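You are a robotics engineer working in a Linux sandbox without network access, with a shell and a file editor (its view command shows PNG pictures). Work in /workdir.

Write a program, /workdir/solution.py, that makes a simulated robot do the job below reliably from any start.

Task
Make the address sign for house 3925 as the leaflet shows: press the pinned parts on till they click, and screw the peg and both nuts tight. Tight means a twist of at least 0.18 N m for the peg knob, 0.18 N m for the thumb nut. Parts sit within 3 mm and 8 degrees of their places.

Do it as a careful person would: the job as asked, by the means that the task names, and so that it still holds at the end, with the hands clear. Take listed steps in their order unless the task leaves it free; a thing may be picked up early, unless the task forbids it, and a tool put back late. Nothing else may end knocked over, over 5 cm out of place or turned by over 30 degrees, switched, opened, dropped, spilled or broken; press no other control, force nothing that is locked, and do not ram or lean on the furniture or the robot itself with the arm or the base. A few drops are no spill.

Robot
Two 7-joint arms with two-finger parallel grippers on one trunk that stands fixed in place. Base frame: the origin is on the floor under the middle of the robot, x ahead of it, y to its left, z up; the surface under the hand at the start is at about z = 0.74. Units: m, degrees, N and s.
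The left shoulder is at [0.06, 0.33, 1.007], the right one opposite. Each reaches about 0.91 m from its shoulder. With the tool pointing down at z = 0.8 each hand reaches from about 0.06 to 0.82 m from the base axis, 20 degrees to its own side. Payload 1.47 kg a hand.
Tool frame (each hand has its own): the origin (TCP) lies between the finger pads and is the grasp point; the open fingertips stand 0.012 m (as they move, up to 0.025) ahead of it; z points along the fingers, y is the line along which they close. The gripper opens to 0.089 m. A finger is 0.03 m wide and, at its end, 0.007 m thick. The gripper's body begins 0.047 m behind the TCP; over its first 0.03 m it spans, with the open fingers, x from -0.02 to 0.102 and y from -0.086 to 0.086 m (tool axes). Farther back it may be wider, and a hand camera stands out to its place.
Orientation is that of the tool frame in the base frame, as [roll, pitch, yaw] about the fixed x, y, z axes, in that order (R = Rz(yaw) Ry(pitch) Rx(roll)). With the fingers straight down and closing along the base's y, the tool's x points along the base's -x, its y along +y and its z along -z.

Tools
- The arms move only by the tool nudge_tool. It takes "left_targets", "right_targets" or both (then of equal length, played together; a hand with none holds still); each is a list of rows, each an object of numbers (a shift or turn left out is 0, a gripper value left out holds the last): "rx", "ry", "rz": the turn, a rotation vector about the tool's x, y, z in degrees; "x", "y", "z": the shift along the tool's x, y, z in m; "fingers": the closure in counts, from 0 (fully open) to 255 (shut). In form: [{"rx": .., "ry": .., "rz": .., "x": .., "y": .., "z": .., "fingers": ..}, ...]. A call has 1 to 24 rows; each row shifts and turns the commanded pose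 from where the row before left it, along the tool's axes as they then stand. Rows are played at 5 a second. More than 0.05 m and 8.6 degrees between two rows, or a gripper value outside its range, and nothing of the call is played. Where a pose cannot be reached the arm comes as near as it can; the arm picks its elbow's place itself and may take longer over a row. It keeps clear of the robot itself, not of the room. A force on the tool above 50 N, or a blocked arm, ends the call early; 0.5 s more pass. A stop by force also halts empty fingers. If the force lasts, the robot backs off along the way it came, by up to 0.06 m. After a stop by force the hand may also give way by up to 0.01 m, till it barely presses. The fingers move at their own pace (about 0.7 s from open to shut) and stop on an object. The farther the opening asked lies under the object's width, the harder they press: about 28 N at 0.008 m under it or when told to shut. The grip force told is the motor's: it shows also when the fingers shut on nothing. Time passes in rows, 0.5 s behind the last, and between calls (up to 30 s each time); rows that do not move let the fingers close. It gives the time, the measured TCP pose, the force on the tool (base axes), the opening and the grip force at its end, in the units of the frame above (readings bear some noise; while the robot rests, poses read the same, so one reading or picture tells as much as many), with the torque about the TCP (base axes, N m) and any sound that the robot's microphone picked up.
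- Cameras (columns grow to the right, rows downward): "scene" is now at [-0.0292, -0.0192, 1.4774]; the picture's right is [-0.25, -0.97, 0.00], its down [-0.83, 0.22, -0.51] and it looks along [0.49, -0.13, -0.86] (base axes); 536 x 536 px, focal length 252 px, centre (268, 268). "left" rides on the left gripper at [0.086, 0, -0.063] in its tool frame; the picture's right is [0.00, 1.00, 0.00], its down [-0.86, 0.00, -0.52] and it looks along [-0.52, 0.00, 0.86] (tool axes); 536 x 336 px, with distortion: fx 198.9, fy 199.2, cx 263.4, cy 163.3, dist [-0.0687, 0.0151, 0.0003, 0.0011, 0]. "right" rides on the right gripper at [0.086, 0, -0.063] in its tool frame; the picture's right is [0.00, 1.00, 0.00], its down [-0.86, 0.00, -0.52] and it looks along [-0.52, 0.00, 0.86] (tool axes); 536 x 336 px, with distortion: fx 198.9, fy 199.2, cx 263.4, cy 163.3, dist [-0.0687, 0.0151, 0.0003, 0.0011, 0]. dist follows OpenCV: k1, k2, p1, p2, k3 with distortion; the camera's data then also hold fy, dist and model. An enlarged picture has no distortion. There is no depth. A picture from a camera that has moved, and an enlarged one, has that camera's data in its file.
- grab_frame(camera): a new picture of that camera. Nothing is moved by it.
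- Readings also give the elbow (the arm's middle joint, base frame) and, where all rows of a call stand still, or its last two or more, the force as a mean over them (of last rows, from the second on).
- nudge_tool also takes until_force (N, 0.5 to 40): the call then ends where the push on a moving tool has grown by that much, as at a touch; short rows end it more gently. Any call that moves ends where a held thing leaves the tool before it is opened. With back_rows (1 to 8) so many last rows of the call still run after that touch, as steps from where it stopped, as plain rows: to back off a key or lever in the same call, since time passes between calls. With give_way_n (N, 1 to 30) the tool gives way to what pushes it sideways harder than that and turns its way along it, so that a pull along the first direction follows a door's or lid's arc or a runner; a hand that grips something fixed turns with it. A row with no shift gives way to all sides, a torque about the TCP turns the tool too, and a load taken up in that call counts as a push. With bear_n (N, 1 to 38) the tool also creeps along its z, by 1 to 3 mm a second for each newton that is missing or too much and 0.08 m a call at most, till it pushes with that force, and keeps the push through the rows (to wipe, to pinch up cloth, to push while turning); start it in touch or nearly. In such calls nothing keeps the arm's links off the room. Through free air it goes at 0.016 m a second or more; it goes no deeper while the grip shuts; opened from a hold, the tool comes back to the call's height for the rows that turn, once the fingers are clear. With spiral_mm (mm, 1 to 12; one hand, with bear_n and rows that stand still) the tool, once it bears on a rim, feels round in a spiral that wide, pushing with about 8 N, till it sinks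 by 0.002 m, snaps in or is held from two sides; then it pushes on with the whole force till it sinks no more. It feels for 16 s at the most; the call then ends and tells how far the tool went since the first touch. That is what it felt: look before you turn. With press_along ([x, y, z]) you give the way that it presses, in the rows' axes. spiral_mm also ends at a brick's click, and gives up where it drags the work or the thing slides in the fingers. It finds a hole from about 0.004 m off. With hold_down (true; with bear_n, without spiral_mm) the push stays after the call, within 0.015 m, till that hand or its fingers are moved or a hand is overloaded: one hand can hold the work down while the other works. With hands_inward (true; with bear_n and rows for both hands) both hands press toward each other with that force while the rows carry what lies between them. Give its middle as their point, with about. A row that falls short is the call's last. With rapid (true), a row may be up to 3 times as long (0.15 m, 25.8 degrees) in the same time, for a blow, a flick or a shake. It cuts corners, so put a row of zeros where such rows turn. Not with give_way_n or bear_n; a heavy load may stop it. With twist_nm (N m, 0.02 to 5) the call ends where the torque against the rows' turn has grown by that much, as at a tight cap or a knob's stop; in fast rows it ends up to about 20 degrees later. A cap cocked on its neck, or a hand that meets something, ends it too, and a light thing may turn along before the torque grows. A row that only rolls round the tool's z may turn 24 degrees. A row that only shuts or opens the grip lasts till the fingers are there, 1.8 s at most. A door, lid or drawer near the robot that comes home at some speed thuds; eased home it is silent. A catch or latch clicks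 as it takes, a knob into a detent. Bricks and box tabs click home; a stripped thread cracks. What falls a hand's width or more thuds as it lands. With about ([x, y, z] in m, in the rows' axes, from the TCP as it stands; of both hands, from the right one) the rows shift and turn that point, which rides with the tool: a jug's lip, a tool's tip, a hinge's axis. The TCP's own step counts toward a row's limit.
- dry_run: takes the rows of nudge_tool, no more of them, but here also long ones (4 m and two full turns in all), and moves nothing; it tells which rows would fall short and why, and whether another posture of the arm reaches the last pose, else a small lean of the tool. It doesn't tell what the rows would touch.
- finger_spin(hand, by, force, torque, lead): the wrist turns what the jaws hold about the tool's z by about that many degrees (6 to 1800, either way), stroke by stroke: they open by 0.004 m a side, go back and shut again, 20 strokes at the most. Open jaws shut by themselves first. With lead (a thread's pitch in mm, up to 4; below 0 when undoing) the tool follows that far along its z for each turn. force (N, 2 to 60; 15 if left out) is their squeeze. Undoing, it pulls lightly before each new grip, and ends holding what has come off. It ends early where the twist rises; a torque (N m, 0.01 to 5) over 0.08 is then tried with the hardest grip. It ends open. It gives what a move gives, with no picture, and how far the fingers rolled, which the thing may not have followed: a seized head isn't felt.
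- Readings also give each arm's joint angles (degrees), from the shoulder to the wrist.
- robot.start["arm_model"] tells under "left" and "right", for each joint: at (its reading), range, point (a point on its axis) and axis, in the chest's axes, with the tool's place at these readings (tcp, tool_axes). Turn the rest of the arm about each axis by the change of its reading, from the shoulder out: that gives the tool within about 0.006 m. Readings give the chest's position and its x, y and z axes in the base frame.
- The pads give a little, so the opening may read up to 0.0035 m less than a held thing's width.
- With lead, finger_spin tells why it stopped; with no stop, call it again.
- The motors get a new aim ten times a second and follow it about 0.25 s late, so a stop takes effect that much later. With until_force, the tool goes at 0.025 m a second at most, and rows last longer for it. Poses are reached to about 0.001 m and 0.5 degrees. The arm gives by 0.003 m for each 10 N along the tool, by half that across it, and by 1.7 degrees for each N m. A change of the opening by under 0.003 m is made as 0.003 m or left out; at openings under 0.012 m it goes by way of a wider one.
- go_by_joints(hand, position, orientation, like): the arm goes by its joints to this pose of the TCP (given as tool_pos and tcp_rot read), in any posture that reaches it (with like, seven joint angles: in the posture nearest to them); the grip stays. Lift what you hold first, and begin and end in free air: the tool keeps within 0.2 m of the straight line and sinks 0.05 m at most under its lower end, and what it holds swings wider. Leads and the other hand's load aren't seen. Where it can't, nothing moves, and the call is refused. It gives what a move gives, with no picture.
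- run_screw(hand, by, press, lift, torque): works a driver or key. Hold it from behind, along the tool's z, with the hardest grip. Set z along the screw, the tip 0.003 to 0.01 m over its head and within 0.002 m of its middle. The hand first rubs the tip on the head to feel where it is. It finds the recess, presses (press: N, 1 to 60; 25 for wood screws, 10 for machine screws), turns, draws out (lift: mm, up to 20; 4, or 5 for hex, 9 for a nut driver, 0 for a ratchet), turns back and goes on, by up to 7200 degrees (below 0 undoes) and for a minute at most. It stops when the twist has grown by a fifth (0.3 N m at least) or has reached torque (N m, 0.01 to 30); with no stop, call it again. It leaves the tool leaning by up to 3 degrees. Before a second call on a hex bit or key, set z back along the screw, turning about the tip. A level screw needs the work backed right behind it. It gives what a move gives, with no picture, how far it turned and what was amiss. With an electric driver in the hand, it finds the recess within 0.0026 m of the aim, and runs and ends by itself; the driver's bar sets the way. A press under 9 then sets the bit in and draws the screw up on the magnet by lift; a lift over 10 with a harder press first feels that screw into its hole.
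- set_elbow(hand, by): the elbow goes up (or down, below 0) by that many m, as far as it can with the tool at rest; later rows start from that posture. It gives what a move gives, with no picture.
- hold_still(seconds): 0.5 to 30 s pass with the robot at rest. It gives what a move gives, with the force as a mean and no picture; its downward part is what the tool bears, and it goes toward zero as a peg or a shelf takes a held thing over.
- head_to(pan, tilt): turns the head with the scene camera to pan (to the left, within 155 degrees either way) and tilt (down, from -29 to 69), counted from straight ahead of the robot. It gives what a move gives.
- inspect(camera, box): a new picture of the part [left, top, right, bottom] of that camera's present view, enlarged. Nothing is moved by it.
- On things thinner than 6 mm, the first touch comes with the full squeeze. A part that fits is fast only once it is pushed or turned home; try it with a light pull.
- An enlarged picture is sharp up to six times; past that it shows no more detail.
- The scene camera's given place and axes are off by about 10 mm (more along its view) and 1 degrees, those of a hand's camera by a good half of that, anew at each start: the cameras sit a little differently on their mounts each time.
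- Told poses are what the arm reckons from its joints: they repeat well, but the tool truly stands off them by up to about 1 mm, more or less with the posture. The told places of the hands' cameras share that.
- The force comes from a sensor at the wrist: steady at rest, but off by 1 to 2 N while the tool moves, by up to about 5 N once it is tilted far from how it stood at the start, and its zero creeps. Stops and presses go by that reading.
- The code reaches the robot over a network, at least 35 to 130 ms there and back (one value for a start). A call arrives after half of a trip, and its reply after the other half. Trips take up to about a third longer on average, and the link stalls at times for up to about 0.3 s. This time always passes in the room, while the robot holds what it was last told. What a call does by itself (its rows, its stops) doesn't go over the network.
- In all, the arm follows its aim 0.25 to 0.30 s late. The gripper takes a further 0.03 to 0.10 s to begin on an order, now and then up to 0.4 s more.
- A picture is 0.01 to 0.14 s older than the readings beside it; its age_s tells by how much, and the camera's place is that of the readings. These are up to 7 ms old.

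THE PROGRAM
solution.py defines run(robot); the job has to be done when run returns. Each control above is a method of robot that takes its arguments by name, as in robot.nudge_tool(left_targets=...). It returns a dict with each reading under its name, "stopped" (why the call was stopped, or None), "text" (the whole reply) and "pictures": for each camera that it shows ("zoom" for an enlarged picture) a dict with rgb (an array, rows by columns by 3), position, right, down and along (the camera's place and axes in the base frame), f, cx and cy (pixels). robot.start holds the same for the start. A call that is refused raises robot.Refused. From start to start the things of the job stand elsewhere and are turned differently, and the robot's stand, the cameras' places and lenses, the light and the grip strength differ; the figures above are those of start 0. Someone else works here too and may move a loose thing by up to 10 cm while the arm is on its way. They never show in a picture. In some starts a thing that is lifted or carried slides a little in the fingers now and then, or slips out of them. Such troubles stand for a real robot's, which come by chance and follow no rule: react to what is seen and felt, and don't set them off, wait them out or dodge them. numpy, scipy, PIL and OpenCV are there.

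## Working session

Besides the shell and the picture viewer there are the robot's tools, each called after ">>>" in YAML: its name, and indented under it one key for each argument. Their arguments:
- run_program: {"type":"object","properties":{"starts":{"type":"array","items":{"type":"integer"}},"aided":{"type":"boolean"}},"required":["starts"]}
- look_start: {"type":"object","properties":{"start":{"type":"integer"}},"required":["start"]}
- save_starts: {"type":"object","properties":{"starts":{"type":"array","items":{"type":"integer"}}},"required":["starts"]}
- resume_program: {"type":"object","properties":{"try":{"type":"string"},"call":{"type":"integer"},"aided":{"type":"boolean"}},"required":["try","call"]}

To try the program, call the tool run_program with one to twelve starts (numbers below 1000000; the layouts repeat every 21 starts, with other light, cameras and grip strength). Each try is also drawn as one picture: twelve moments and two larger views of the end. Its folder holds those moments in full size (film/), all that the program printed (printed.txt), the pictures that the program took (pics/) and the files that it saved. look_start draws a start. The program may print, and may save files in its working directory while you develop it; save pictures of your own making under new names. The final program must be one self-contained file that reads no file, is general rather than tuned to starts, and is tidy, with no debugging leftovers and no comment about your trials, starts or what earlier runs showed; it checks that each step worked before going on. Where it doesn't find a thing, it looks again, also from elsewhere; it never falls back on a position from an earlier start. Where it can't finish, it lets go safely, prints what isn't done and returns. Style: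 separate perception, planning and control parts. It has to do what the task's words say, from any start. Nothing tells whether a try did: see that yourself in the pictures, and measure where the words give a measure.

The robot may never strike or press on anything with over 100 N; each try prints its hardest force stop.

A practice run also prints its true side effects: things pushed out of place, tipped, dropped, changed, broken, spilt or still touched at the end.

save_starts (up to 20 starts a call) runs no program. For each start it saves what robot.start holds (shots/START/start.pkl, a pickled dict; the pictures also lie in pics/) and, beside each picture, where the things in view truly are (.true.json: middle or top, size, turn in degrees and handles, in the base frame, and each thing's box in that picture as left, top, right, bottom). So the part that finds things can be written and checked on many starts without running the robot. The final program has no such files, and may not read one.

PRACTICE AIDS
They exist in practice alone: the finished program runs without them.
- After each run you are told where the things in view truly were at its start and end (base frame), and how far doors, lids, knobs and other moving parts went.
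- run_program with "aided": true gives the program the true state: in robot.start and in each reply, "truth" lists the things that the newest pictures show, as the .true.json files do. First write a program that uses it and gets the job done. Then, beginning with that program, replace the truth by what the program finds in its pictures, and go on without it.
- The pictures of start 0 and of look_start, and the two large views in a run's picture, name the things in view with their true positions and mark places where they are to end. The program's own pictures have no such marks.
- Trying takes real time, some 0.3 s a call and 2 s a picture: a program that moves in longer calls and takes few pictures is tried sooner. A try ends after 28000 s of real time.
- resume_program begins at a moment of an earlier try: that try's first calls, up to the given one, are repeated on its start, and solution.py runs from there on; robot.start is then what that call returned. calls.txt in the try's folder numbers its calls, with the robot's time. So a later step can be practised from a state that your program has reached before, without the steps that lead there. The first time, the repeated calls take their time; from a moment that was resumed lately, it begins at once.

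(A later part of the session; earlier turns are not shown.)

```bash
cd /workdir; cat src/26_locate.py src/24_find.py src/12_parts.py src/40_kin.py; cat dev/x_log.py
```

```text
FAINT, LIKELY, CLOSE, SURE = 0.2, 0.42, 0.48, 0.56


@dataclass
class Sighting:
    frame: np.ndarray = None
    confidence: float = 0.0
    level: bool = False


def surest(sightings):
    return max(sightings, key=lambda sighting: sighting.confidence, default=Sighting())


def sight(part, guess, views, slack, others=(), is_level=False):
    """The part's best fit near the guess."""
    views = [view for view in views if view.sees(apply(guess, part.shape.skin[::7])).mean() > 0.3]
    if not views:
        return Sighting(guess)
    frame = home_in(part, guess, views, slack, others)
    return Sighting(frame, confidence(part, frame, views, others), is_level)


def sight_lying(part, guess, views, bench):
    """The part's best fit near the guess; on even ground it is taken to lie level."""
    resting = bench.laid_level(part.shape, guess)
    if resting is not None:
        return sight(part, resting, views, spread(3 * MM, 0.6 * MM, 0.4, 4), bench.others(part), True)
    guess = level((*guess[:2, 3], np.mean(bench.ground(apply(guess, part.shape.skin)))), heading_of(guess))
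    return sight(part, guess, views, spread(4 * MM, 4 * MM, 6, 4), bench.others(part))


def glimpses(part, views, area, bench, count):
    """Level poses in the area, clear of the other parts, that look like the part at first sight."""
    headings = np.arange(0, 360 / part.symmetry, 6)
    guesses = islice(sweep(part.shape, part.colour, part.face * MM, headings, views, area, bench.ground), 20)
    return islice((guess for guess in guesses if bench.is_free(part, guess)), count)


def search(part, views, area, bench):
    """The part's fits within the area, the surest first."""
    sightings = []
    for guess in glimpses(part, views, area, bench, 6):
        sighting = sight_lying(part, guess, views, bench)
        if bench.is_free(part, sighting.frame):
            sightings.append(sighting)
        if len(sightings) > 1 and surest(sightings).confidence > SURE:
            break
    return sorted(sightings, key=lambda sighting: -sighting.confidence)


def take_stock(parts, views, bench):
    """Notes where the parts lie: first those that are plain to see, then the rest."""
    for part in parts:
        bench.forget(part)
    unclear = {}
    for part in parts:
        sightings = search(part, views, bench.area, bench)
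        if surest(sightings).confidence > LIKELY:
            bench.note(part, sightings[0])
        else:
            unclear[part] = sightings
    for part, sightings in unclear.items():
        bench.note(part, surest(each for each in sightings if bench.is_free(part, each.frame)))
    for part, other in combinations(parts, 2):
        if part.shape is other.shape and part.colour == other.colour and bench.way(other, part) < 0.01:
            bench.swap(part, other)


def leanings(part):
    """Turns that together come near to every way in which the part may lean or lie."""
    leans = range(15, 121, 15) if part.threaded else (15, 30, 45) if part.shape.radius < 0.05 else (10, 20)
    return [np.eye(4)] + [turn('z', way) @ turn('x', lean) @ turn('z', -way)
                          for lean, way in product(leans, range(0, 360, 30))]


def best_leanings(part, seed, views, others, reach):
    """Each leaning of the seed where it fits the views best within reach, as (score, pose)."""
    shape = part.shape
    offsets = np.linspace(-reach, reach, 5)
    steps = np.array([(x, y, z, 0, 0, 0) for x, y, z in product(offsets, repeat=3)])
    for leaning in leanings(part):
        frame = shift(*apply(seed, shape.middle)) @ leaning @ turn('z', heading_of(seed)) @ shift(*-shape.middle)
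        scores = agreement(part, frame, steps, views, others, reach / 4)
        yield scores.max(), stepped(shape, frame, steps[scores.argmax()])


def sight_leaning(part, middle, views, bench):
    """The part's best fit near that point, in close views from several sides, however it leans."""
    shape, others = part.shape, bench.others(part)
    seeds = [seed for seed in glimpses(part, views, (middle[:2] - 0.02, middle[:2] + 0.02), bench, 12)
             if np.linalg.norm((apply(seed, shape.middle) - middle)[:2]) < 0.035]
    seeds = [level((*seed[:2, 3], np.mean(bench.ground(apply(seed, shape.skin))) + 4 * MM), heading_of(seed))
             for seed in seeds[:2 if part.symmetry > 2 else 4]]
    best = Sighting()
    for reach in (8 * MM, 3 * MM):
        guesses = sorted((guess for seed in seeds for guess in best_leanings(part, seed, views, others, reach)),
                         key=lambda guess: -guess[0])
        slack = spread(reach / 4, reach / 3, 6, 8)
        best = surest([best, *(sight(part, frame, views, slack, others) for _, frame in guesses[:5])])
        seeds = [] if best.frame is None else [best.frame]
    return best


def sight_held(part, expected, view, others):
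    """The part's pose in the fingers, where it was expected or where it has slid to."""
    steady = refine(part.shape, expected, [view], spread(2 * MM, MM, 2, 4), others)
    sighting = Sighting(steady, edge_share(part.shape, steady, [view], others)[0])
    for slack in (spread(2 * MM, 2 * MM, 3, 3), spread(5 * MM, 4 * MM, 7, 7)):
        slid = home_in(part, expected, [view], slack, others)
        share = edge_share(part.shape, slid, [view], others)[0]
        if share > sighting.confidence + 0.04:
            sighting = Sighting(slid, share)
    return sighting


def sight_seat(part, view, bench, held):
    """The part's seat as the view shows it past the held part, and how well its base shows."""
    others = [*bench.others(part), (part.shape, held)]
    slack, reaches = spread(1.5 * MM, 0.5 * MM, 0.05, 0.15), (2.0, 1.3, 0.8, 0.5)
    plank, share = refine(bench.plank_shape, bench.plank, [view], slack, others, reaches), 1.0
    if part.base:
        others = [(shape, frame) for shape, frame in others if shape is not part.base.shape]
        base = refine(part.base.shape, part.base.place_on(plank), [view], spread(MM, 0.5 * MM, 0.3, 0.5), others, reaches)
        share = edge_share(part.base.shape, base, [view], others)[0]
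        if not part.threaded:
            plank = base @ inverse(part.base.place_on(np.eye(4)))
    seat = part.place_on(plank)
    return Sighting(level(seat[:3, 3], heading_of(seat)), share)


def find_plank(plank_shape, picture):
    """The plank's rough pose in a picture from the head, or None."""
    view = View(picture)
    view.grey = np.median(hues(view.tones).reshape(-1, 3), 0) * [0, 0, 1]
    area, headings = ((0.4, -0.3), (0.8, 0.3)), np.arange(-20, 21, 2)
    return next(sweep(plank_shape, 'white', PLANK_TOP, headings, [view], area,
                      lambda spots: np.full(spots.shape[:-1], TABLE_HEIGHT + MAT_THICKNESS), 5 * MM), None)


def mat_grey(views, plank):
    """The hues in which the views show the mat."""
    spots = np.stack(np.meshgrid(np.arange(-0.24, -0.09, 0.01), np.arange(-0.4, 0.4, 0.01), [0]), -1)
    spots = apply(plank, spots.reshape(-1, 3))
    tones = [sample(view.tones, view.project(spots)[None])[0][view.sees(spots)] for view in views]
    return np.median(hues(np.concatenate(tones)), 0)


def stencil(shape, face, heading, cell):
    """The shape from above as a filter for charts: the edges of its face, and its colour."""
    half = int((np.linalg.norm(shape.skin[:, :2], axis=1).max() + 7 * MM) / cell)
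    size = 2 * half + 1
    frame = turn('z', heading)
    on_face = shape.sharp & (np.abs(shape.edges[:, 2] - face) < 1.3 * MM) & (np.abs(shape.ways[:, 2]) < 0.5)
    x, y, _ = apply(frame, shape.ways[on_face]).T
    columns, rows = np.rint(apply(frame, shape.edges[on_face])[:, :2] / cell + half).astype(int).T
    edges = np.zeros((size, size, 2))
    np.add.at(edges, (rows, columns), np.c_[y * y - x * x, -2 * x * y] / len(x))
    steps = np.arange(-half, half + 1) * cell
    spots = apply(inverse(frame), np.stack(np.meshgrid(steps, steps, [face - 2 * MM, 5 * MM]), -1))
    inside = (shape.matter(spots) == 1).any(2).astype(np.uint8)
    halo = cv2.dilate(inside, np.ones((3, 3)), iterations=max(round(6 * MM / cell), 1)) - inside
    return np.dstack([edges, inside / inside.sum() - halo / halo.sum()]).astype(np.float32)


def chart(views, colour, spots):
    """The views' edges and their likeness to the colour on a level grid, at half its fineness."""
    total, count = 0, 0
    for view in views:
        pixels = view.project(spots)
        seen = view.sees(spots[::2, ::2]).astype(np.float32)[..., None]
        edges = edge_vectors(sample(view.tones, pixels), 4 * view.grain + 0.02)
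        layers = np.dstack([1.6 * cv2.GaussianBlur(edges, (0, 0), 1.2), sample(view.likeness(colour), pixels)])
        total, count = total + layers[::2, ::2] * seen, count + seen
    return total / np.maximum(count, 1)


def sweep(shape, colour, face, headings, views, area, ground, cell=2 * MM):
    """Yields level poses on the ground within the area (low, high), the likeliest first."""
    xs, ys = (np.arange(low - shape.radius, high + shape.radius, cell / 2) for low, high in zip(*area))
    spots = np.stack(np.meshgrid(xs, ys, [0.0]), -1)[:, :, 0]
    heights = cv2.resize(cv2.GaussianBlur(ground(spots[::4, ::4]), (0, 0), 1.5), (len(xs), len(ys)))
    spots[..., 2] = heights + face
    layers = chart(views, colour, spots)
    scores = []
    for heading in headings:
        pattern = stencil(shape, face, heading, cell)
        padded = cv2.copyMakeBorder(layers, *[len(pattern) // 2] * 4, cv2.BORDER_CONSTANT)
        scores.append(cv2.matchTemplate(padded, pattern, cv2.TM_CCORR))
    scores, xs, ys = np.array(scores), xs[::2], ys[::2]
    while scores.max() > 0.1:
        k, row, column = np.unravel_index(scores.argmax(), scores.shape)
        yield level((xs[column], ys[row], heights[2 * row, 2 * column]), headings[k])
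        alike = np.abs((headings - headings[k] + 180) % 360 - 180) < 100
        near = np.hypot(xs - xs[column], ys[:, None] - ys[row]) < 0.6 * shape.radius
        scores[np.ix_(alike, near.any(1), near.any(0))] = 0


def visible_skin(shape, frame, view, others, count=160):
    """Some points of the shape's own colour that the view shows, and the area of each in it."""
    eye = apply(inverse(frame), view.eye)
    facing = np.sum(unit(eye - shape.skin) * shape.skin_normals, 1)
    index = np.flatnonzero((facing > 0) & shape.skin_coloured)
    share = min(count / len(index), 1)
    index = np.random.default_rng(0).choice(index, int(share * len(index)), replace=False)
    index = index[~shape.hides(shape.skin[index] + 2 * shape.cell * shape.skin_normals[index], eye)]
    index = index[unhidden(apply(frame, shape.skin[index]), view, others)]
    return shape.skin[index], facing[index] / share / np.sum(shape.skin_normals[:, 2] > 0)


def agreement(part, frame, steps, views, others, blur):
    """How well the part explains the views after each of the steps, taken about its middle."""
    shape, total = part.shape, np.zeros(len(steps))
    turns = Rotation.from_rotvec(steps[:, 3:]).as_matrix() @ frame[:3, :3]
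    middles = apply(frame, shape.middle) + steps[:, :3]

    def pixels(view, points):
        return view.project((points - shape.middle) @ turns.transpose(0, 2, 1) + middles[:, None])

    for view in views:
        index = visible_edges(shape, frame, view, others)
        skin, areas = visible_skin(shape, frame, view, others)
        if len(index) < 20 or not len(skin):
            continue
        index = index[::len(index) // 120 + 1]
        ends = pixels(view, shape.edges[index])
        x, y = np.moveaxis(unit(pixels(view, shape.edges[index] + 0.1 * MM * shape.ways[index]) - ends), -1, 0)
        field = sample(view.edge_field(blur * view.scale(middles[0])), ends)
        total += np.mean(field[..., 0] * (y * y - x * x) - field[..., 1] * 2 * x * y, 1)
        total += 0.4 * (sample(view.likeness(part.colour), pixels(view, skin)) - 0.4) @ areas
    return total


def stepped(shape, frame, step):
    return moved(frame @ shift(*shape.middle), step) @ shift(*-shape.middle)


def home_in(part, frame, views, slack, others=()):
    """Searches round the pose, with ever narrower samples, for the pose that fits the views best."""
    generator = np.random.default_rng(0)
    covariance = np.diag(slack ** 2)
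    for blur in (2.0, 1.5, 1.2, 1.0, 0.7, 0.5):
        steps = generator.multivariate_normal(np.zeros(6), covariance, 160)
        best = steps[np.argsort(agreement(part, frame, steps, views, others, blur * MM))[-14:]]
        frame = stepped(part.shape, frame, best.mean(0))
        covariance = 0.25 * covariance + 0.6 * best.T @ best / len(best)
    return refine(part.shape, frame, views, slack, others, reaches=(1.2, 0.7, 0.45))


def confidence(part, frame, views, others=()):
    """How surely the views show the part in that pose, from 0 to 1."""
    likeness, area = 0, 0
    for view in views:
        skin, areas = visible_skin(part.shape, frame, view, others)
        if len(skin):
            likeness += sample(view.likeness(part.colour), view.project(apply(frame, skin))[None])[0] @ areas
            area += areas.sum()
    return edge_share(part.shape, frame, views, others)[0] * min(0.3 + 1.5 * likeness / max(area, 0.2), 1)


TABLE_HEIGHT = 0.74
PLANK_TOP = 12 * MM
MAT_THICKNESS = 15 * MM
MAT_LOW, MAT_HIGH = np.array([-0.260, -0.445]), np.array([0.090, 0.435])
STOPS = np.array([(x, y, 5.5, 20) for x in (-81.5, 81.5) for y in (-235, 0, 235)]
                 + [(0, y, 20, 5.5) for y in (-311, 311)]) * MM
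STOP_HEIGHT = 9 * MM
ROUND = 24


@dataclass(eq=False)
class Part:
    """A part of the kit. Lengths are in millimetres, and `seat` is given in the plank's frame.

    `face` is the height of the top face, `symmetry` the number of turns that look alike, and
    `depth` how far the pins or studs go in. A pinch is (x, y, fingertip height, heading, width),
    `pushes` are the points (x, y, z) on which the part is pressed till it clicks, and `base` is the
    part that it rests on, if that is not the plank.
    """
    name: str
    shape: Shape
    colour: str
    face: float
    symmetry: int
    seat: tuple
    depth: float
    pinches: list
    pushes: list = ()
    threaded: bool = False
    base: 'Part' = None

    def place_on(self, plank):
        return plank @ shift(*np.array(self.seat) * MM)

    def corners(self, frame):
        return box_corners(frame, self.shape.low, self.shape.high)

    def twins(self, frame):
        """All poses in which the part looks as it does in this one."""
        return [frame @ turn('z', 360 * k / self.symmetry) for k in range(self.symmetry)]


def sign_parts():
    """The parts in the order of the leaflet's steps."""
    slat, daisy, nut, digits = slat_shape(), daisy_shape(), knob_shape(4), digit_shapes()
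    frame = Part('planter frame', frame_shape(), 'blue', 55.5, 1, (0, -269, 12), 7.6,
                 [(x, -32, 30, 0, 8) for x in (0, -20, 20)], [(x, 4, 8) for x in (0, -30, 30)])
    slats = [Part(f'{name} slat', slat, 'blue', 9, 2, (0, y, 67.5), 8.5,
                  [(x, 0, 2, 0, 26) for x in (0, -20, 20, -40, 40)], [(x, 0, 9) for x in (0, -50, 50)], base=frame)
             for name, y in (('lower', -290), ('upper', -248))]
    daisies = [Part(f'{colour} daisy', daisy, colour, 9.2, 10, (x, y, 12), 7.6,
                    [(0, 0, 2, 18 + 36 * k, 41) for k in range(5)], [(0, 0, 14)])
               for colour, x, y in (('yellow', -49, -187), ('orange', 49, -187), ('pink', 0, -170))]
    number = [Part(f'digit {name}', digits[name], 'black', 11, 1, (0, y, 12), 11,
                   [(0, waist, 2, 90, 40.5), (0, 0, 2, 0, 63)], [(0, y, 11) for y in (0, -22, 22)])
              for name, y, waist in (('three', 118, -10), ('nine', 44, 3), ('two', -30, 6), ('five', -104, -10))]
    lantern = Part('lantern', lantern_shape(), 'sky', 19, 1, (0, 188, 12), 12.5, [(0, 0, 4, 90, 38)])
    peg = Part('peg knob', knob_shape(18), 'black', 28, ROUND, (0, 243, 18), 6.5,
               [(0, 0, 18, 15 * k, 26) for k in range(12)], threaded=True, base=lantern)
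    batten = Part('hanger batten', batten_shape(), 'brown', 10, 1, (0, 287, 12), 16,
                  [(x, 0, 2, 0, 28) for x in (0, -41, 41)])
    nuts = [Part(f'{name} thumb nut', nut, 'brass', 14, ROUND, (x, 287, 22), 6,
                 [(0, 0, 4, 15 * k, 26) for k in range(12)], threaded=True, base=batten)
            for name, x in (('near', -52), ('far', 52))]
    return [frame, *slats, *daisies, *number, lantern, peg, batten, *nuts]


# ======================================================================================
# Planning
# ======================================================================================

DOWN = pose(axes=np.diag([-1.0, 1.0, -1.0]))
CAMERA_MOUNT = pose((0.0862, 0.0, -0.0632),
                    np.array([[0, 1, 0], [-0.856, 0, -0.517], [-0.517, 0, 0.856]]).T)
FULLY_OPEN = 0.0888
ROLL_LIMIT = 166.0
SWIVEL_LIMIT = 35.0
APPROACH = 0.06


def pointing_down(position, heading, lean=0.0):
    """A tool pose. At heading 0 the camera is on the robot's side; a lean lifts its gaze."""
    return level(position, heading) @ turn('y', -lean) @ DOWN


def fingertips(gap):
    """How far the fingertips stand ahead of the tool's origin at that opening."""
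    return np.interp(gap, [0, 0.013, 0.028, 0.041, 0.056, 0.070, FULLY_OPEN],
                     [0.0245, 0.0253, 0.0253, 0.0243, 0.0220, 0.0188, 0.0123])


def hand_boxes(gap):
    """The hand as boxes (low corner, high corner) in the tool frame; the fingers come first."""
    half, tip = gap / 2 / MM, fingertips(gap) / MM
    finger = [((-15, half, tip - 46), (15, half + 7.3, tip)),
              ((-8.5, half, tip - 46), (8.5, half + 14.5, tip - 8.3)),
              ((-15, half - 2, tip - 58), (15, half + 24, tip - 42)),
              ((-15, half - 6, tip - 68), (15, half + 35, tip - 54)),
              ((-15, 0, -75), (15, max(half + 44, 50), tip - 63))]
    boxes = [box for (x0, y0, z0), (x1, y1, z1) in finger
             for box in (((x0, y0, z0), (x1, y1, z1)), ((x0, -y1, z0), (x1, -y0, z1)))]
    boxes += [((-33, -50, -200), (33, 50, -45)), ((-58, -20, -200), (0, 20, -74)),
              ((68, -16, -98), (108, 16, -58)), ((0, -6, -125), (80, 6, -78))]
    return np.array(boxes) * MM


class Chain:
    """The kinematics of one arm."""

    def __init__(self, start, side):
        model = start['arm_model'][side]
        chest = pose(start['chest position'], np.array(start['chest axes']).T)
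        self.reference = np.array(model['at'])
        self.limits = np.array(model['range'])
        self.pivots = apply(chest, model['point'])
        self.axes = unit(np.array(model['axis']) @ chest[:3, :3].T)
        self.tool = chest @ pose(model['tcp'], np.array(model['tool_axes']).T)

    def forward(self, joints):
        """The tool's pose, and each joint's pivot and axis."""
        turns = Rotation.from_rotvec(self.axes * (joints - self.reference)[:, None], degrees=True).as_matrix()
        frame, pivots, axes = np.eye(4), [], []
        for rotation, pivot, axis in zip(turns, self.pivots, self.axes):
            pivots.append(apply(frame, pivot))
            axes.append(frame[:3, :3] @ axis)
            frame = frame @ pose(pivot - rotation @ pivot, rotation)
        return frame @ self.tool, np.array(pivots), np.array(axes)

    def _converge(self, target, joints, freedom):
        """Joint angles for the target, sought from the given ones; `freedom` weighs each joint."""
        low, high = self.limits.T + [[4], [-4]]
        low[3], low[6], high[6] = 28, -720, 720
        for _ in range(25):
            tool, pivots, axes = self.forward(joints)
            error = difference(target, tool) * [1, 1, 1, 0.3, 0.3, 0.3]
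            if np.linalg.norm(error) < 5e-4:
                return np.r_[joints[:6], (joints[6] + 180) % 360 - 180]
            slopes = np.r_[np.cross(axes, tool[:3, 3] - pivots).T, 0.3 * axes.T] * freedom
            step = freedom * (slopes.T @ np.linalg.solve(slopes @ slopes.T + 1e-4 * np.eye(6), error))
            joints = np.clip(joints + np.degrees(step) * min(1, 0.5 / np.abs(step).max()), low, high)
        return None

    def solve(self, target):
        """Joint angles that reach the target with the elbow up and not stretched, or None.

        Where the wrist cannot roll far enough, the elbow swings aside a little.
        """
        offset = target[:3, 3] - self.pivots[0]
        joints = np.array([np.degrees(np.arctan2(offset[1], offset[0])) * self.axes[0, 2], 15, 0, 100, 0, 70, 0])
        tool = self.forward(joints)[0]
        joints[6] = self.axes[6] @ self.tool[:3, 2] * np.degrees(difference(target, tool)[3:] @ tool[:3, 2])
        joints = self._converge(target, joints, np.array([1, 1, 0.1, 1, 1, 1, 1]))
        if joints is not None and abs(joints[6]) > ROLL_LIMIT:
            joints[6] = np.sign(joints[6]) * ROLL_LIMIT
            joints = self._converge(target, joints, np.array([1, 1, 1, 1, 1, 1, 0]))
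        return joints if joints is not None and abs(joints[2]) < SWIVEL_LIMIT else None

    def strain(self, tool):
        """None out of reach; else a cost that grows toward the ends of the arm's range."""
        joints, before = self.solve(tool), self.solve(tool @ shift(z=-APPROACH))
        if joints is None or before is None or abs(joints[6] - before[6]) > 90:
            return None
        return max(abs(joints[6]) - 110, 0) / 25 + max(60 - joints[3], 0) / 15 + abs(joints[2]) / 10

    def twist(self, joints, start, end):
        """The turn about the vertical from one tool pose to another that the wrist can follow."""
        goal = self.solve(end)
        twist = heading_of(end @ inverse(start))
        if goal is None:
            return twist
        change = np.sign(self.forward(joints)[2][6, 2]) * (goal[6] - joints[6])
        return min((twist - 360, twist, twist + 360), key=lambda option: abs(option - change))




# ---- development logging ----
import pickle as _pk, time as _tm
_LOG=[]; _NOW=[0.0]
def _f(T): return 'None' if T is None else '(%.1f %.1f %.1f) h%.1f t%.1f'%(*T[:3,3]*1000,heading_of(T),tilt_of(T))
def _say(*a): print('[%4.0f]'%_NOW[0],*a,file=_OUT,flush=True)
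_OUT=open('trace.txt','w')
_print=print
def print(*a,**k):
    _print(*a,**k)
    if 'file' not in k: _print('[%4.0f] !!'%_NOW[0],*a,file=_OUT,flush=True)
def _wrap(owner,name,after=None,before=None):
    g=owner[name] if isinstance(owner,dict) else getattr(owner,name)
    def w(*a,**k):
        if before: before(*a,**k)
        r=g(*a,**k)
        if after: after(r,*a,**k)
        return r
    if isinstance(owner,dict): owner[name]=w
    else: setattr(owner,name,w)
def _rd(r,arm,reply):
    _NOW[0]=reply.get('time',0)
    ex=[l for l in reply['text'].split('\n') if not l.startswith(('time','left_','right_','chest','head','truth','left joints','right joints','picture'))]
    if ex and _NOW[0]>0 and any(e.strip() for e in ex): _say('     ',arm.side,_f(arm.tool),'gap %.1f'%(arm.gap*1000),np.round(reply[arm.side+'_contact_force'],1),' | '.join(ex)[:170])
_wrap(Arm,'read',_rd)
def _sv(v,arm,box):
    _LOG.append(dict(t=_NOW[0],side=arm.side,rgb=v.rgb,told=v.told,camera=v.camera,f=v.focal,c=v.centre,blinds=v.blinds,grey=v.grey)); v.n=len(_LOG)-1
_wrap(Arm,'shoot',_sv)
_wrap(Arm,'bear',lambda r,a,f,**k:_say('   bear',f,k,_f(a.tool),'gap %.1f'%(a.gap*1000)))
_wrap(Scout,'calibrate',lambda r,s,a:_say('calibrate',a.side,r,_f(a.plank),(difference(a.correction,np.eye(4))*1000).round(1),a.grey.round(2)))
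_wrap(Bench,'note',lambda r,b,p,s:_say('   note',p.name,'%.2f'%s.confidence,s.level,_f(s.frame)))
_G=globals()
_wrap(_G,'sight_leaning',lambda r,p,m,vs,b:_say('   examine',p.name,[v.n for v in vs],'%.2f'%r.confidence,_f(r.frame)))
_wrap(_G,'sight_held',lambda r,p,e,v,o:_say('   held',v.n,'%.2f'%r.confidence,_f(inverse(e)@r.frame),'at',_f(r.frame)))
_wrap(_G,'sight_seat',lambda r,p,v,b,h:_say('   seat %.2f'%r.confidence,_f(inverse(p.place_on(b.plank))@r.frame)))
_wrap(Scout,'confirm',lambda r,s,a,p:_say('   confirm',len(_LOG)-1,_f(r),'was',_f(s.bench.poses[p])))
_wrap(Fitter,'carry_out',before=lambda f,m:_say('MOVE',m.part.name,'final' if m.final else 'aside',m.pick.side,'cost %.1f'%m.cost,'slant %.0f/%.0f'%(slant_of(m.pick.tool),slant_of(m.put.tool)),'from',_f(m.pick.part_pose),'to',_f(m.put.part_pose)))
_wrap(Fitter,'pick',lambda r,f,m:_say('   picked gap %.1f'%(f.arm.gap*1000),'j',f.arm.joints.round()))
_wrap(Fitter,'height_over',lambda r,f,s:_say('   height %.1f'%(r*1000),_f(inverse(s)@f.arm.tool@f.held)))
_es=edge_share
def _vf(f,p,s): _say('   verify',len(_LOG))
_wrap(Fitter,'verify',before=_vf)
_run=run
def run(robot):
    t0=_tm.time()
    try: _run(robot)
    finally:
        _pk.dump(_LOG,open('views.pkl','wb')); print('sim %.0f s, real %.0f s'%(_NOW[0],_tm.time()-t0))
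```

```bash
cd /workdir; cut -c1-220 runs/014_start2/trace.txt | grep -v '   note' | head -330
```

```text
[  52]       left (630.5 94.9 791.7) h-180.0 t179.8 gap 0.0 [-0.1 -0.1 -0.1] stopped in row 8 (left hand): the force on the tool changed by as much as was asked; the commanded pose now lies on the row's line, as far alon
[  55] calibrate left True (675.8 -24.6 755.2) h0.0 t0.0 [-1.   2.6 -9.2 -5.5  4.   7.5] [ 0.02 -0.03  4.74]
[ 102]       right (630.0 -143.3 791.5) h0.0 t179.9 gap 0.0 [-0.4  0.1  0.1] stopped in row 8 (right hand): the force on the tool changed by as much as was asked; the commanded pose now lies on the row's line, as far alo
[ 105] calibrate right True (674.6 -23.6 755.0) h0.1 t0.0 [-0.   0.4 -0.6  5.  -0.3  6.4] [ 0.02 -0.03  4.73]
[ 156]    examine planter frame [12, 13, 14] 0.65 (580.7 -498.6 751.3) h82.3 t7.8
[ 156] MOVE planter frame final right cost 3.0 slant 8/0 from (580.7 -498.6 751.3) h82.3 t7.8 to (675.2 -292.6 767.0) h0.1 t0.0
[ 175]    confirm 15 (580.5 -498.5 751.5) h82.4 t7.7 was (580.7 -498.6 751.3) h82.3 t7.8
[ 180]    picked gap 8.0 j [ -22.   34.    2.   97.    8.   52. -108.]
[ 186]    held 16 0.78 (-0.5 -0.1 -0.3) h0.3 t0.2 at (674.9 -292.7 782.5) h0.4 t0.1
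[ 186]    seat 1.00 (0.0 -0.1 0.2) h0.0 t0.0
[ 189]       right (676.0 -324.9 823.5) h179.7 t179.9 gap 8.0 [-0.2 -0.1  0.2] stopped in row 7 (right hand): the force on the tool changed by as much as was asked; the commanded pose now lies on the row's line, as far a
[ 191]    bear 10 {} (676.3 -325.4 823.2) h53.0 t179.6 gap 8.0
[ 191]    height 1.5 (0.3 -0.5 1.5) h0.1 t0.3
[ 191]    height 1.5 (0.3 -0.5 1.5) h0.1 t0.3
[ 197]       right (675.2 -288.0 799.6) h-90.2 t179.9 gap 0.0 [-0.5  0.2  2.2] heard: snap
[ 198]       right (675.0 -288.0 799.7) h-90.2 t179.9 gap 0.0 [0.  0.1 0.9] stopped in row 3 (right hand): the force on the tool changed by as much as was asked; the commanded pose now lies on the row's line, as far alon
[ 200] MOVE lower slat final right cost 3.6 slant 1/0 from (462.1 -364.1 755.4) h89.9 t0.6 to (675.2 -313.6 822.5) h0.1 t0.0
[ 210]    confirm 17 (462.2 -364.2 755.4) h90.1 t0.4 was (462.1 -364.1 755.4) h89.9 t0.6
[ 215]    picked gap 26.0 j [ -4.   8.  -1. 142.   0.  30. -95.]
[ 221]    held 18 0.84 (0.3 0.5 0.2) h0.0 t0.3 at (675.7 -312.6 839.6) h-0.0 t0.2
[ 221]    seat 0.80 (0.2 0.1 0.1) h-0.1 t0.0
[ 225]       right (676.2 -313.3 852.3) h-53.3 t179.8 gap 26.0 [-0.1 -0.2  0.8] stopped in row 7 (right hand): the force on the tool changed by as much as was asked; the commanded pose now lies on the row's line, as far 
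[ 227]       right (675.9 -313.9 851.3) h-90.2 t179.7 gap 26.0 [-2.7 -0.6  8.8] heard: snap
[ 227]    bear 10 {} (675.9 -313.9 851.3) h-90.2 t179.7 gap 26.0
[ 227]    height 1.2 (0.3 -0.2 1.2) h-0.1 t0.3
[ 227]    height 1.2 (0.3 -0.2 1.2) h-0.1 t0.3
[ 229] MOVE upper slat final right cost 5.1 slant 0/0 from (461.9 -179.3 756.0) h90.0 t0.2 to (675.1 -271.6 822.5) h0.1 t0.0
[ 237]    confirm 19 (461.6 -178.9 755.4) h90.2 t0.4 was (461.9 -179.3 756.0) h90.0 t0.2
[ 243]    picked gap 26.0 j [ 18.  12.   3. 137.  -2.  32. -68.]
[ 248]    held 20 0.87 (-0.3 0.7 0.3) h0.3 t0.3 at (674.5 -272.0 839.3) h0.6 t0.4
[ 248]    seat 0.70 (0.2 -0.3 0.2) h0.1 t0.0
[ 252]       right (675.5 -272.3 851.7) h161.0 t179.4 gap 26.0 [-0.4  0.3  0.9] stopped in row 7 (right hand): the force on the tool changed by as much as was asked; the commanded pose now lies on the row's line, as far 
[ 254]    bear 10 {} (675.9 -272.1 851.5) h143.1 t179.7 gap 26.0
[ 254]    height 2.0 (0.7 0.0 2.0) h-0.1 t0.2
[ 254]    height 2.0 (0.7 0.0 2.0) h-0.1 t0.2
[ 260]       right (674.8 -272.2 858.0) h-53.1 t179.8 gap 0.0 [-0.2 -0.2  0.9] stopped in row 3 (right hand): the force on the tool changed by as much as was asked; the commanded pose now lies on the row's line, as far a
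[ 262]    bear 22 {} (675.4 -272.1 857.6) h-36.9 t179.7 gap 0.0
[ 264]       right (675.3 -272.3 856.6) h-36.9 t179.7 gap 0.0 [-19.7  -1.5  38.3] heard: snap
[ 264]    bear 38 {} (675.3 -272.3 856.6) h-36.9 t179.7 gap 0.0
[ 264] MOVE yellow daisy aside right cost 10.2 slant 20/20 from (682.2 -363.4 755.9) h20.6 t0.5 to (540.4 -383.9 755.0) h0.1 t0.0
[ 283]    confirm 21 (682.4 -363.0 754.6) h20.6 t0.2 was (682.2 -363.4 755.9) h20.6 t0.5
[ 287]    picked gap 40.4 j [-10.  52.  -0.  71.  19.  70.  51.]
[ 294]       right (539.9 -392.4 783.7) h91.5 t159.9 gap 40.4 [-0.4  0.   0.5] stopped in row 8 (right hand): the force on the tool changed by as much as was asked; the commanded pose now lies on the row's line, as far a
[ 318]    examine yellow daisy [22, 23, 24] 0.76 (539.8 -384.2 754.5) h0.3 t0.2
[ 318] MOVE yellow daisy final right cost 3.3 slant 0/0 from (539.8 -384.2 755.0) h0.3 t0.0 to (626.0 -210.7 767.0) h0.1 t0.0
[ 337]    confirm 25 (539.6 -384.6 754.3) h0.4 t0.2 was (539.8 -384.2 755.0) h0.3 t0.0
[ 342]    picked gap 40.4 j [ -8.  20.   2. 126.  -1.  35. -96.]
[ 347]    held 26 0.78 (-0.6 0.0 0.2) h-0.1 t0.1 at (625.4 -210.8 782.7) h-0.1 t0.2
[ 347]    seat 1.00 (1.0 0.3 -0.0) h0.0 t0.0
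[ 351]       right (627.4 -210.4 794.1) h-127.1 t179.7 gap 40.4 [ 0.  -0.1  0.6] stopped in row 7 (right hand): the force on the tool changed by as much as was asked; the commanded pose now lies on the row's line, as far
[ 353]    bear 10 {} (627.6 -210.5 793.8) h-143.4 t179.8 gap 40.4
[ 353]    height 0.5 (0.5 -0.3 0.5) h-0.1 t0.2
[ 353]    height 0.5 (0.5 -0.3 0.5) h-0.1 t0.2
[ 359]       right (627.0 -209.7 807.4) h-90.2 t179.7 gap 0.0 [0.2 0.1 1.1] stopped in row 3 (right hand): the force on the tool changed by as much as was asked; the commanded pose now lies on the row's line, as far alon
[ 361]       right (627.8 -209.8 806.1) h-90.3 t179.8 gap 0.0 [-9.2 -3.2 21.8] heard: snap
[ 361]    bear 22 {} (627.8 -209.8 806.1) h-90.3 t179.8 gap 0.0
[ 362] MOVE orange daisy final right cost 3.6 slant 0/0 from (542.3 -296.0 756.0) h24.7 t0.2 to (724.0 -210.5 767.0) h72.1 t0.0
[ 376]    confirm 27 (541.9 -295.8 754.2) h24.8 t0.3 was (542.3 -296.0 756.0) h24.7 t0.2
[ 380]    picked gap 40.4 j [  4.  20.   0. 125.  -0.  35.  -3.]
[ 386]    held 28 0.76 (-0.5 0.4 0.3) h0.1 t0.4 at (722.8 -211.4 783.2) h72.1 t0.3
[ 386]    seat 1.00 (0.9 0.2 -0.0) h0.0 t0.0
[ 390]       right (724.9 -210.3 794.0) h-126.1 t179.9 gap 40.4 [ 0.1 -0.3  1. ] stopped in row 7 (right hand): the force on the tool changed by as much as was asked; the commanded pose now lies on the row's line, as far
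[ 391]    bear 10 {} (725.3 -210.4 793.6) h-179.3 t179.8 gap 40.4
[ 391]    height 0.5 (-0.1 -0.1 0.5) h-0.1 t0.1
[ 391]    height 0.5 (-0.1 -0.1 0.5) h-0.1 t0.1
[ 398]       right (724.6 -210.5 806.6) h-36.2 t179.9 gap 0.0 [ 0.  -0.2  0.2] heard: snap | stopped in row 3 (right hand): the force on the tool changed by as much as was asked; the commanded pose now lies on the row's 
[ 398] MOVE pink daisy final right cost 5.1 slant 0/0 from (520.1 -217.1 756.2) h1.8 t0.5 to (675.0 -193.6 767.0) h0.1 t0.0
[ 411]    confirm 29 (520.0 -217.1 754.5) h1.8 t0.4 was (520.1 -217.1 756.2) h1.8 t0.5
[ 416]    picked gap 40.4 j [ 11.  18.   3. 128.  -2.  34.  -5.]
[ 421]    held 30 0.76 (-0.2 0.1 0.4) h0.1 t0.3 at (675.0 -193.9 783.2) h0.4 t0.5
[ 421]    seat 1.00 (0.9 0.3 0.1) h0.0 t0.0
[ 425]       right (676.0 -193.9 794.0) h-161.6 t179.9 gap 40.4 [0.1 0.1 0.7] stopped in row 7 (right hand): the force on the tool changed by as much as was asked; the commanded pose now lies on the row's line, as far al
[ 427]    bear 10 {} (676.1 -193.8 793.8) h-161.6 t179.9 gap 40.4
[ 427]    height 0.8 (0.1 -0.4 0.8) h0.0 t0.1
[ 427]    height 0.8 (0.1 -0.4 0.8) h0.0 t0.1
[ 432]       right (676.2 -192.6 807.6) h-161.6 t179.8 gap 0.0 [-0.2 -0.3  1.2] stopped in row 3 (right hand): the force on the tool changed by as much as was asked; the commanded pose now lies on the row's line, as far 
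[ 434]       right (676.9 -192.9 806.1) h108.3 t179.9 gap 0.0 [-11.8  -3.1  22.8] heard: snap
[ 434]    bear 22 {} (676.9 -192.9 806.1) h108.3 t179.9 gap 0.0
[ 435] MOVE digit three final left cost 3.9 slant 0/0 from (517.3 66.4 756.0) h-105.1 t0.3 to (674.3 94.4 767.0) h0.1 t0.0
[ 439]       right (675.7 -193.7 867.0) h0.0 t180.0 gap 0.0 [0.1 0.  0.3] stopped in row 3 (right hand): the held thing left the tool; the commanded pose is now the measured one
[ 439] !! digit three: the right hand was stopped: stopped in row 3 (right hand): the held thing left the tool; the commanded pose is now the measured one
[ 439] MOVE digit three final left cost 3.9 slant 0/0 from (517.3 66.4 756.0) h-105.1 t0.3 to (674.3 94.4 767.0) h0.1 t0.0
[ 453]    confirm 31 (517.8 66.0 755.4) h-105.0 t0.3 was (517.3 66.4 756.0) h-105.1 t0.3
[ 458]    picked gap 40.0 j [ 29.  25.   2. 116.  -1.  39.  16.]
[ 464]    held 32 0.86 (-0.4 0.3 0.4) h-0.7 t0.3 at (674.0 94.8 786.7) h-0.5 t0.3
[ 464]    seat 1.00 (0.7 0.3 0.2) h-0.0 t0.0
[ 468]       left (677.0 83.4 795.7) h-89.4 t179.8 gap 40.0 [-0.1 -0.4  0.5] stopped in row 9 (left hand): the force on the tool changed by as much as was asked; the commanded pose now lies on the row's line, as far alon
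[ 470]    bear 10 {} (677.4 83.6 794.8) h-66.8 t179.5 gap 40.0
[ 470]    height 0.7 (0.5 0.1 0.7) h-0.1 t0.1
[ 470]    height 0.7 (0.5 0.1 0.7) h-0.1 t0.1
[ 477]       left (675.5 93.6 803.8) h90.6 t179.9 gap 0.0 [-0.5 -0.3  0.9] stopped in row 3 (left hand): the force on the tool changed by as much as was asked; the commanded pose now lies on the row's line, as far along 
[ 479]       left (677.1 93.1 802.7) h37.6 t179.8 gap 0.0 [-11.8   4.   23.4] heard: snap
[ 479]    bear 22 {} (677.1 93.1 802.7) h37.6 t179.8 gap 0.0
[ 480] MOVE digit nine final left cost 4.3 slant 0/0 from (549.0 -116.3 756.4) h-139.3 t0.4 to (675.8 19.4 767.2) h0.0 t0.0
[ 482]       left (676.5 93.7 862.5) h90.7 t179.8 gap 0.0 [-0.2 -0.3 -0.2] stopped in row 3 (left hand): the held thing left the tool; the commanded pose is now the measured one
[ 482] !! digit nine: the left hand was stopped: stopped in row 3 (left hand): the held thing left the tool; the commanded pose is now the measured one
[ 482] MOVE digit nine final left cost 4.3 slant 0/0 from (549.0 -116.3 756.4) h-139.3 t0.4 to (675.8 19.4 767.2) h0.0 t0.0
[ 494]    confirm 33 (550.2 -117.0 755.6) h-139.6 t0.2 was (549.0 -116.3 756.4) h-139.3 t0.4
[ 499]    picked gap 40.8 j [42. 52.  1. 71. -1. 58. -7.]
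[ 506]    held 34 0.80 (-0.2 0.0 0.0) h-0.4 t0.2 at (675.7 19.5 786.3) h-0.7 t0.2
[ 506]    seat 1.00 (0.8 0.1 -0.2) h-0.0 t0.0
[ 509]       left (676.9 23.2 803.3) h-157.3 t179.6 gap 40.8 [-0.7 -0.1  0.2] stopped in row 6 (left hand): the force on the tool changed by as much as was asked; the commanded pose now lies on the row's line, as far alo
[ 511]    bear 10 {} (676.8 22.9 795.7) h-89.7 t179.6 gap 40.8
[ 511]    height 1.7 (0.4 -0.1 1.7) h-0.0 t0.1
[ 511]    height 1.7 (0.4 -0.1 1.7) h-0.0 t0.1
[ 517]       left (676.4 19.1 804.0) h-89.7 t179.9 gap 0.0 [-0.2  0.   1. ] stopped in row 2 (left hand): the force on the tool changed by as much as was asked; the commanded pose now lies on the row's line, as far along
[ 518]       left (677.0 19.0 802.7) h90.2 t179.9 gap 0.0 [-13.7   6.5  22.9] heard: snap
[ 518]    bear 22 {} (677.0 19.0 802.7) h90.2 t179.9 gap 0.0
[ 519] MOVE digit two final right cost 3.3 slant 0/0 from (535.6 -33.4 755.6) h0.1 t0.4 to (675.8 -54.6 767.2) h0.0 t0.0
[ 523]       left (677.4 19.0 863.6) h90.3 t179.9 gap 0.0 [-0.1 -0.2  0.5] stopped in row 3 (left hand): the held thing left the tool; the commanded pose is now the measured one
[ 523] !! digit two: the left hand was stopped: stopped in row 3 (left hand): the held thing left the tool; the commanded pose is now the measured one
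[ 523] MOVE digit two final right cost 3.3 slant 0/0 from (535.6 -33.4 755.6) h0.1 t0.4 to (675.8 -54.6 767.2) h0.0 t0.0
[ 538]    confirm 35 (534.8 -32.9 755.2) h0.2 t0.2 was (535.6 -33.4 755.6) h0.1 t0.4
[ 543]    picked gap 39.2 j [ 31.  32.   2. 106.  -2.  43. -56.]
[ 544]       right (534.9 -26.6 822.7) h-53.1 t179.7 gap 30.0 [ 0.1  0.  -0.3] stopped in row 3 (right hand): the held thing left the tool; the commanded pose is now the measured one
[ 544] !! digit two: it is not in the fingers
[ 565] MOVE digit two final right cost 3.3 slant 1/0 from (537.8 -27.4 755.7) h-0.2 t0.7 to (675.8 -54.6 767.2) h0.0 t0.0
[ 606]    confirm 40 (536.3 -26.8 755.4) h-0.4 t0.2 was (537.8 -27.4 755.7) h-0.2 t0.7
[ 612]    picked gap 39.2 j [ 32.  32.   1. 104.  -1.  43. -56.]
[ 616]    held 41 0.83 (-0.3 0.3 -0.0) h0.6 t0.2 at (675.5 -54.2 786.2) h0.7 t0.5
[ 616]    seat 1.00 (1.2 0.2 0.1) h-0.0 t0.0
[ 620]       right (676.0 -47.0 795.5) h126.5 t179.7 gap 39.2 [0.1 0.  0.4] stopped in row 9 (right hand): the force on the tool changed by as much as was asked; the commanded pose now lies on the row's line, as far alon
[ 622]    bear 10 {} (676.3 -47.0 795.3) h142.9 t179.8 gap 39.2
[ 622]    height 1.3 (0.3 0.6 1.3) h0.2 t0.1
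[ 622]    height 1.3 (0.3 0.6 1.3) h0.2 t0.1
[ 628]       right (676.0 -53.4 803.9) h0.0 t180.0 gap 0.0 [0.  0.1 0.5] stopped in row 3 (right hand): the force on the tool changed by as much as was asked; the commanded pose now lies on the row's line, as far along a
[ 630]       right (676.0 -52.9 802.7) h89.6 t179.7 gap 0.0 [-10.2  -4.   22.1] heard: snap
[ 630]    bear 22 {} (676.0 -52.9 802.7) h89.6 t179.7 gap 0.0
[ 656]    examine digit five [42, 43, 44] 0.75 (535.9 160.1 755.3) h0.0 t0.0
[ 656] MOVE digit five final right cost 3.3 slant 0/0 from (535.9 160.1 755.2) h0.0 t0.0 to (675.9 -128.6 767.2) h0.0 t0.0
[ 684]    confirm 45 (534.3 161.1 755.7) h0.1 t0.6 was (535.9 160.1 755.2) h0.0 t0.0
[ 689]    picked gap 39.6 j [ 44.  54.   2.  67.  -2.  60. -44.]
[ 694]    held 46 0.87 (-0.8 0.5 0.1) h-0.8 t0.4 at (675.0 -128.5 786.1) h-0.6 t0.6
[ 694]    seat 1.00 (1.4 0.2 0.1) h0.0 t0.0
[ 698]       right (677.5 -137.7 795.3) h16.9 t179.5 gap 39.6 [0.  0.2 0.9] stopped in row 9 (right hand): the force on the tool changed by as much as was asked; the commanded pose now lies on the row's line, as far alon
[ 700]       right (677.3 -138.1 793.9) h0.7 t179.4 gap 39.6 [-5.6 -1.8  9.8] heard: snap
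[ 700]    bear 10 {} (677.3 -138.1 793.9) h0.7 t179.4 gap 39.6
[ 700]    height 0.6 (0.2 -0.1 0.6) h-0.1 t0.3
[ 700]    height 0.6 (0.2 -0.1 0.6) h-0.1 t0.3
[ 703] MOVE lantern final left cost 3.3 slant 2/0 from (540.4 260.9 754.8) h-0.0 t1.6 to (674.2 164.4 767.0) h0.1 t0.0
[ 716]    confirm 47 (540.8 260.4 755.9) h-0.0 t0.3 was (540.4 260.9 754.8) h-0.0 t1.6
[ 721]    picked gap 38.0 j [  8.  20.   0. 124.  -0.  36.  98.]
[ 725]    held 48 0.78 (0.5 0.0 -0.3) h-0.2 t0.3 at (675.0 164.1 787.3) h-0.1 t0.5
[ 725]    seat 1.00 (1.1 0.3 -0.0) h-0.0 t0.0
[ 731]    bear 10 {} (677.3 163.5 796.4) h-90.0 t179.8 gap 38.0
[ 731]    height 0.3 (0.7 -0.1 0.3) h-0.1 t0.3
[ 731]    height 0.3 (0.7 -0.1 0.3) h-0.1 t0.3
[ 734]    verify 49
[ 737] MOVE peg knob final left cost 2.8 slant 0/0 from (522.3 354.4 754.1) h11.5 t0.2 to (675.6 218.4 773.2) h15.0 t0.0
[ 750]    confirm 50 (522.7 353.1 755.2) h10.2 t0.5 was (522.3 354.4 754.1) h11.5 t0.2
[ 754]    picked gap 26.8 j [ -6.  15.   3. 129.  -2.  36. -95.]
[ 759]    held 51 0.88 (0.8 0.8 -1.2) h-0.2 t0.7 at (676.4 219.2 786.3) h15.0 t0.8
[ 759]    seat 0.78 (1.3 0.3 0.0) h-0.0 t0.0
[ 762]       left (676.8 217.7 821.8) h-22.3 t179.3 gap 26.8 [-1.  -0.3  0.3] stopped in row 4 (left hand): the force on the tool changed by as much as was asked; the commanded pose now lies on the row's line, as far alo
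[ 762]    height 4.7 (-0.2 -0.1 4.7) h-0.0 t0.2
[ 823]       left (675.6 218.1 817.8) h-56.0 t179.2 gap 40.8 [-0.5 -0.7 -0.1] fingers rolled: 1000.0 | strokes: 7
[ 885]       left (675.7 218.0 816.0) h-99.9 t179.3 gap 40.8 [-0.3 -0.3 -0.4] fingers rolled: 900.0 | strokes: 6
[ 909]       left (675.6 218.3 817.5) h-120.3 t179.9 gap 40.4 [-0.3 -0.6 -0.1] fingers rolled: 84.0 | strokes: 3 | stopped: the twist at the wrist rose to the torque asked for
[ 910]    verify 52
[ 912] MOVE hanger batten final left cost 7.5 slant 1/0 from (444.8 270.5 753.7) h90.2 t1.4 to (675.6 262.4 767.2) h0.0 t0.0
[ 924] !! hanger batten: it has been moved
[ 924] MOVE hanger batten final left cost 5.4 slant 0/0 from (445.8 270.4 755.5) h-90.0 t0.3 to (675.6 262.4 767.2) h0.0 t0.0
[ 937]    confirm 54 (445.6 270.1 755.9) h-90.0 t0.7 was (445.8 270.4 755.5) h-90.0 t0.3
[ 942]    picked gap 28.1 j [  4.   5.  -1. 147.  -1.  27. -86.]
[ 948]    held 55 0.63 (0.5 -0.4 -0.4) h-0.1 t0.5 at (676.5 262.0 790.2) h-0.1 t0.5
[ 948]    seat 1.00 (0.4 -0.2 -0.2) h0.0 t0.0
[ 952]       left (635.9 262.4 794.5) h106.4 t179.5 gap 28.1 [ 0.  -0.7  0.6] stopped in row 11 (left hand): the force on the tool changed by as much as was asked; the commanded pose now lies on the row's line, as far al
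[ 954]    bear 10 {} (636.0 262.3 794.4) h43.7 t179.5 gap 28.1
[ 954]    height 0.9 (1.0 -0.1 0.9) h-0.1 t0.6
[ 954]    height 0.9 (1.0 -0.1 0.9) h-0.1 t0.6
[ 957]    verify 56
[ 959] MOVE near thumb nut final left cost 2.9 slant 0/0 from (422.0 -73.7 754.4) h-4.7 t0.3 to (623.6 262.3 777.2) h0.0 t0.0
[ 976]    confirm 57 (422.5 -73.7 755.3) h-3.9 t0.0 was (422.0 -73.7 754.4) h-4.7 t0.3
[ 980]    picked gap 26.8 j [ 48.  28.  -0. 111.  -0.  40. 104.]
[ 986]    held 58 0.83 (0.3 -0.7 0.0) h-0.1 t0.6 at (624.1 261.8 790.7) h-0.2 t0.8
[ 986]    seat 0.86 (0.6 -0.1 -0.0) h-0.0 t0.0
[ 989]       left (623.9 262.6 811.5) h-67.2 t179.6 gap 26.8 [-0.6 -0.7  0.3] stopped in row 4 (left hand): the force on the tool changed by as much as was asked; the commanded pose now lies on the row's line, as far alo
[ 989]    height 5.7 (0.0 0.0 5.7) h0.0 t0.4
[1052]       left (623.9 263.3 808.0) h-10.8 t179.5 gap 40.4 [-0.2 -0.9  0.2] fingers rolled: 1150.0 | strokes: 7
[1121]       left (623.5 261.7 806.2) h-157.8 t179.3 gap 40.4 [-0.8 -0.8  0.2] fingers rolled: 823.0 | strokes: 7 | stopped: the twist at the wrist rose to the torque asked for
[1122]    verify 59
[1146]    examine far thumb nut [60, 61, 62] 0.72 (409.5 148.0 744.4) h-5.9 t36.9
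[1146] MOVE far thumb nut aside left cost 10.7 slant 4/35 from (409.5 148.0 744.4) h-5.9 t36.9 to (470.6 175.2 755.2) h0.0 t0.0
[1170]    confirm 63 (408.6 148.0 742.9) h-6.3 t36.3 was (409.5 148.0 744.4) h-5.9 t36.9
[1174]    picked gap 26.4 j [ 32.   7.  -2. 147.  -8.  27.  31.]
[1175]       left (395.5 146.9 832.1) h-48.3 t176.5 gap 15.9 [-0.5 -0.9 -0.1] stopped in row 4 (left hand): the held thing left the tool; the commanded pose is now the measured one
[1175] !! far thumb nut: it is not in the fingers
[1226]    examine far thumb nut [68, 69, 70] 0.70 (410.6 148.2 744.5) h16.2 t38.9
[1226] MOVE far thumb nut aside left cost 10.7 slant 4/35 from (410.6 148.2 744.5) h16.2 t38.9 to (470.6 175.2 755.2) h0.0 t0.0
[1251]    confirm 71 (410.4 148.0 744.0) h15.8 t39.1 was (410.6 148.2 744.5) h16.2 t38.9
[1256]    picked gap 26.0 j [ 29.   5.  -1. 150.  -5.  21.  34.]
[1262]       left (477.4 173.7 785.0) h165.9 t145.1 gap 26.0 [-1.4 -1.9  1.3] stopped in row 8 (left hand): the force on the tool changed by as much as was asked; the commanded pose now lies on the row's line, as far alo
[1287]    examine far thumb nut [72, 73, 74] 0.73 (471.7 174.7 754.4) h14.5 t0.7
[1287] MOVE far thumb nut final left cost 2.9 slant 0/0 from (471.6 174.8 755.2) h14.5 t0.0 to (727.6 262.4 777.2) h15.0 t0.0
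[1305]    confirm 75 (472.0 175.0 755.6) h11.6 t0.2 was (471.6 174.8 755.2) h14.5 t0.0
[1310]    picked gap 26.8 j [ 18.  13.   2. 135.  -1.  32.  48.]
[1315]    held 76 0.86 (0.2 -0.4 -0.4) h0.4 t0.4 at (728.2 262.2 791.1) h15.5 t0.3
[1315]    seat 0.74 (0.1 0.0 -0.0) h0.0 t0.0
[1318]       left (728.3 263.2 812.0) h29.9 t179.9 gap 26.8 [-0.7 -0.3  0.7] stopped in row 4 (left hand): the force on the tool changed by as much as was asked; the commanded pose now lies on the row's line, as far alon
[1318]    height 5.6 (0.8 -0.0 5.6) h-0.0 t0.3
[1380]       left (726.5 263.5 809.2) h178.9 t179.6 gap 40.8 [-0.5 -0.8  0.6] fingers rolled: 1110.0 | strokes: 7
[1450]       left (727.0 264.2 807.3) h154.0 t179.3 gap 40.4 [-0.3 -0.5  0.9] fingers rolled: 849.0 | strokes: 7 | stopped: the twist at the wrist rose to the torque asked for
[1451]    verify 77
[1456] !! The sign is complete.
[1456] !! sim 1456 s, real 2274 s
```

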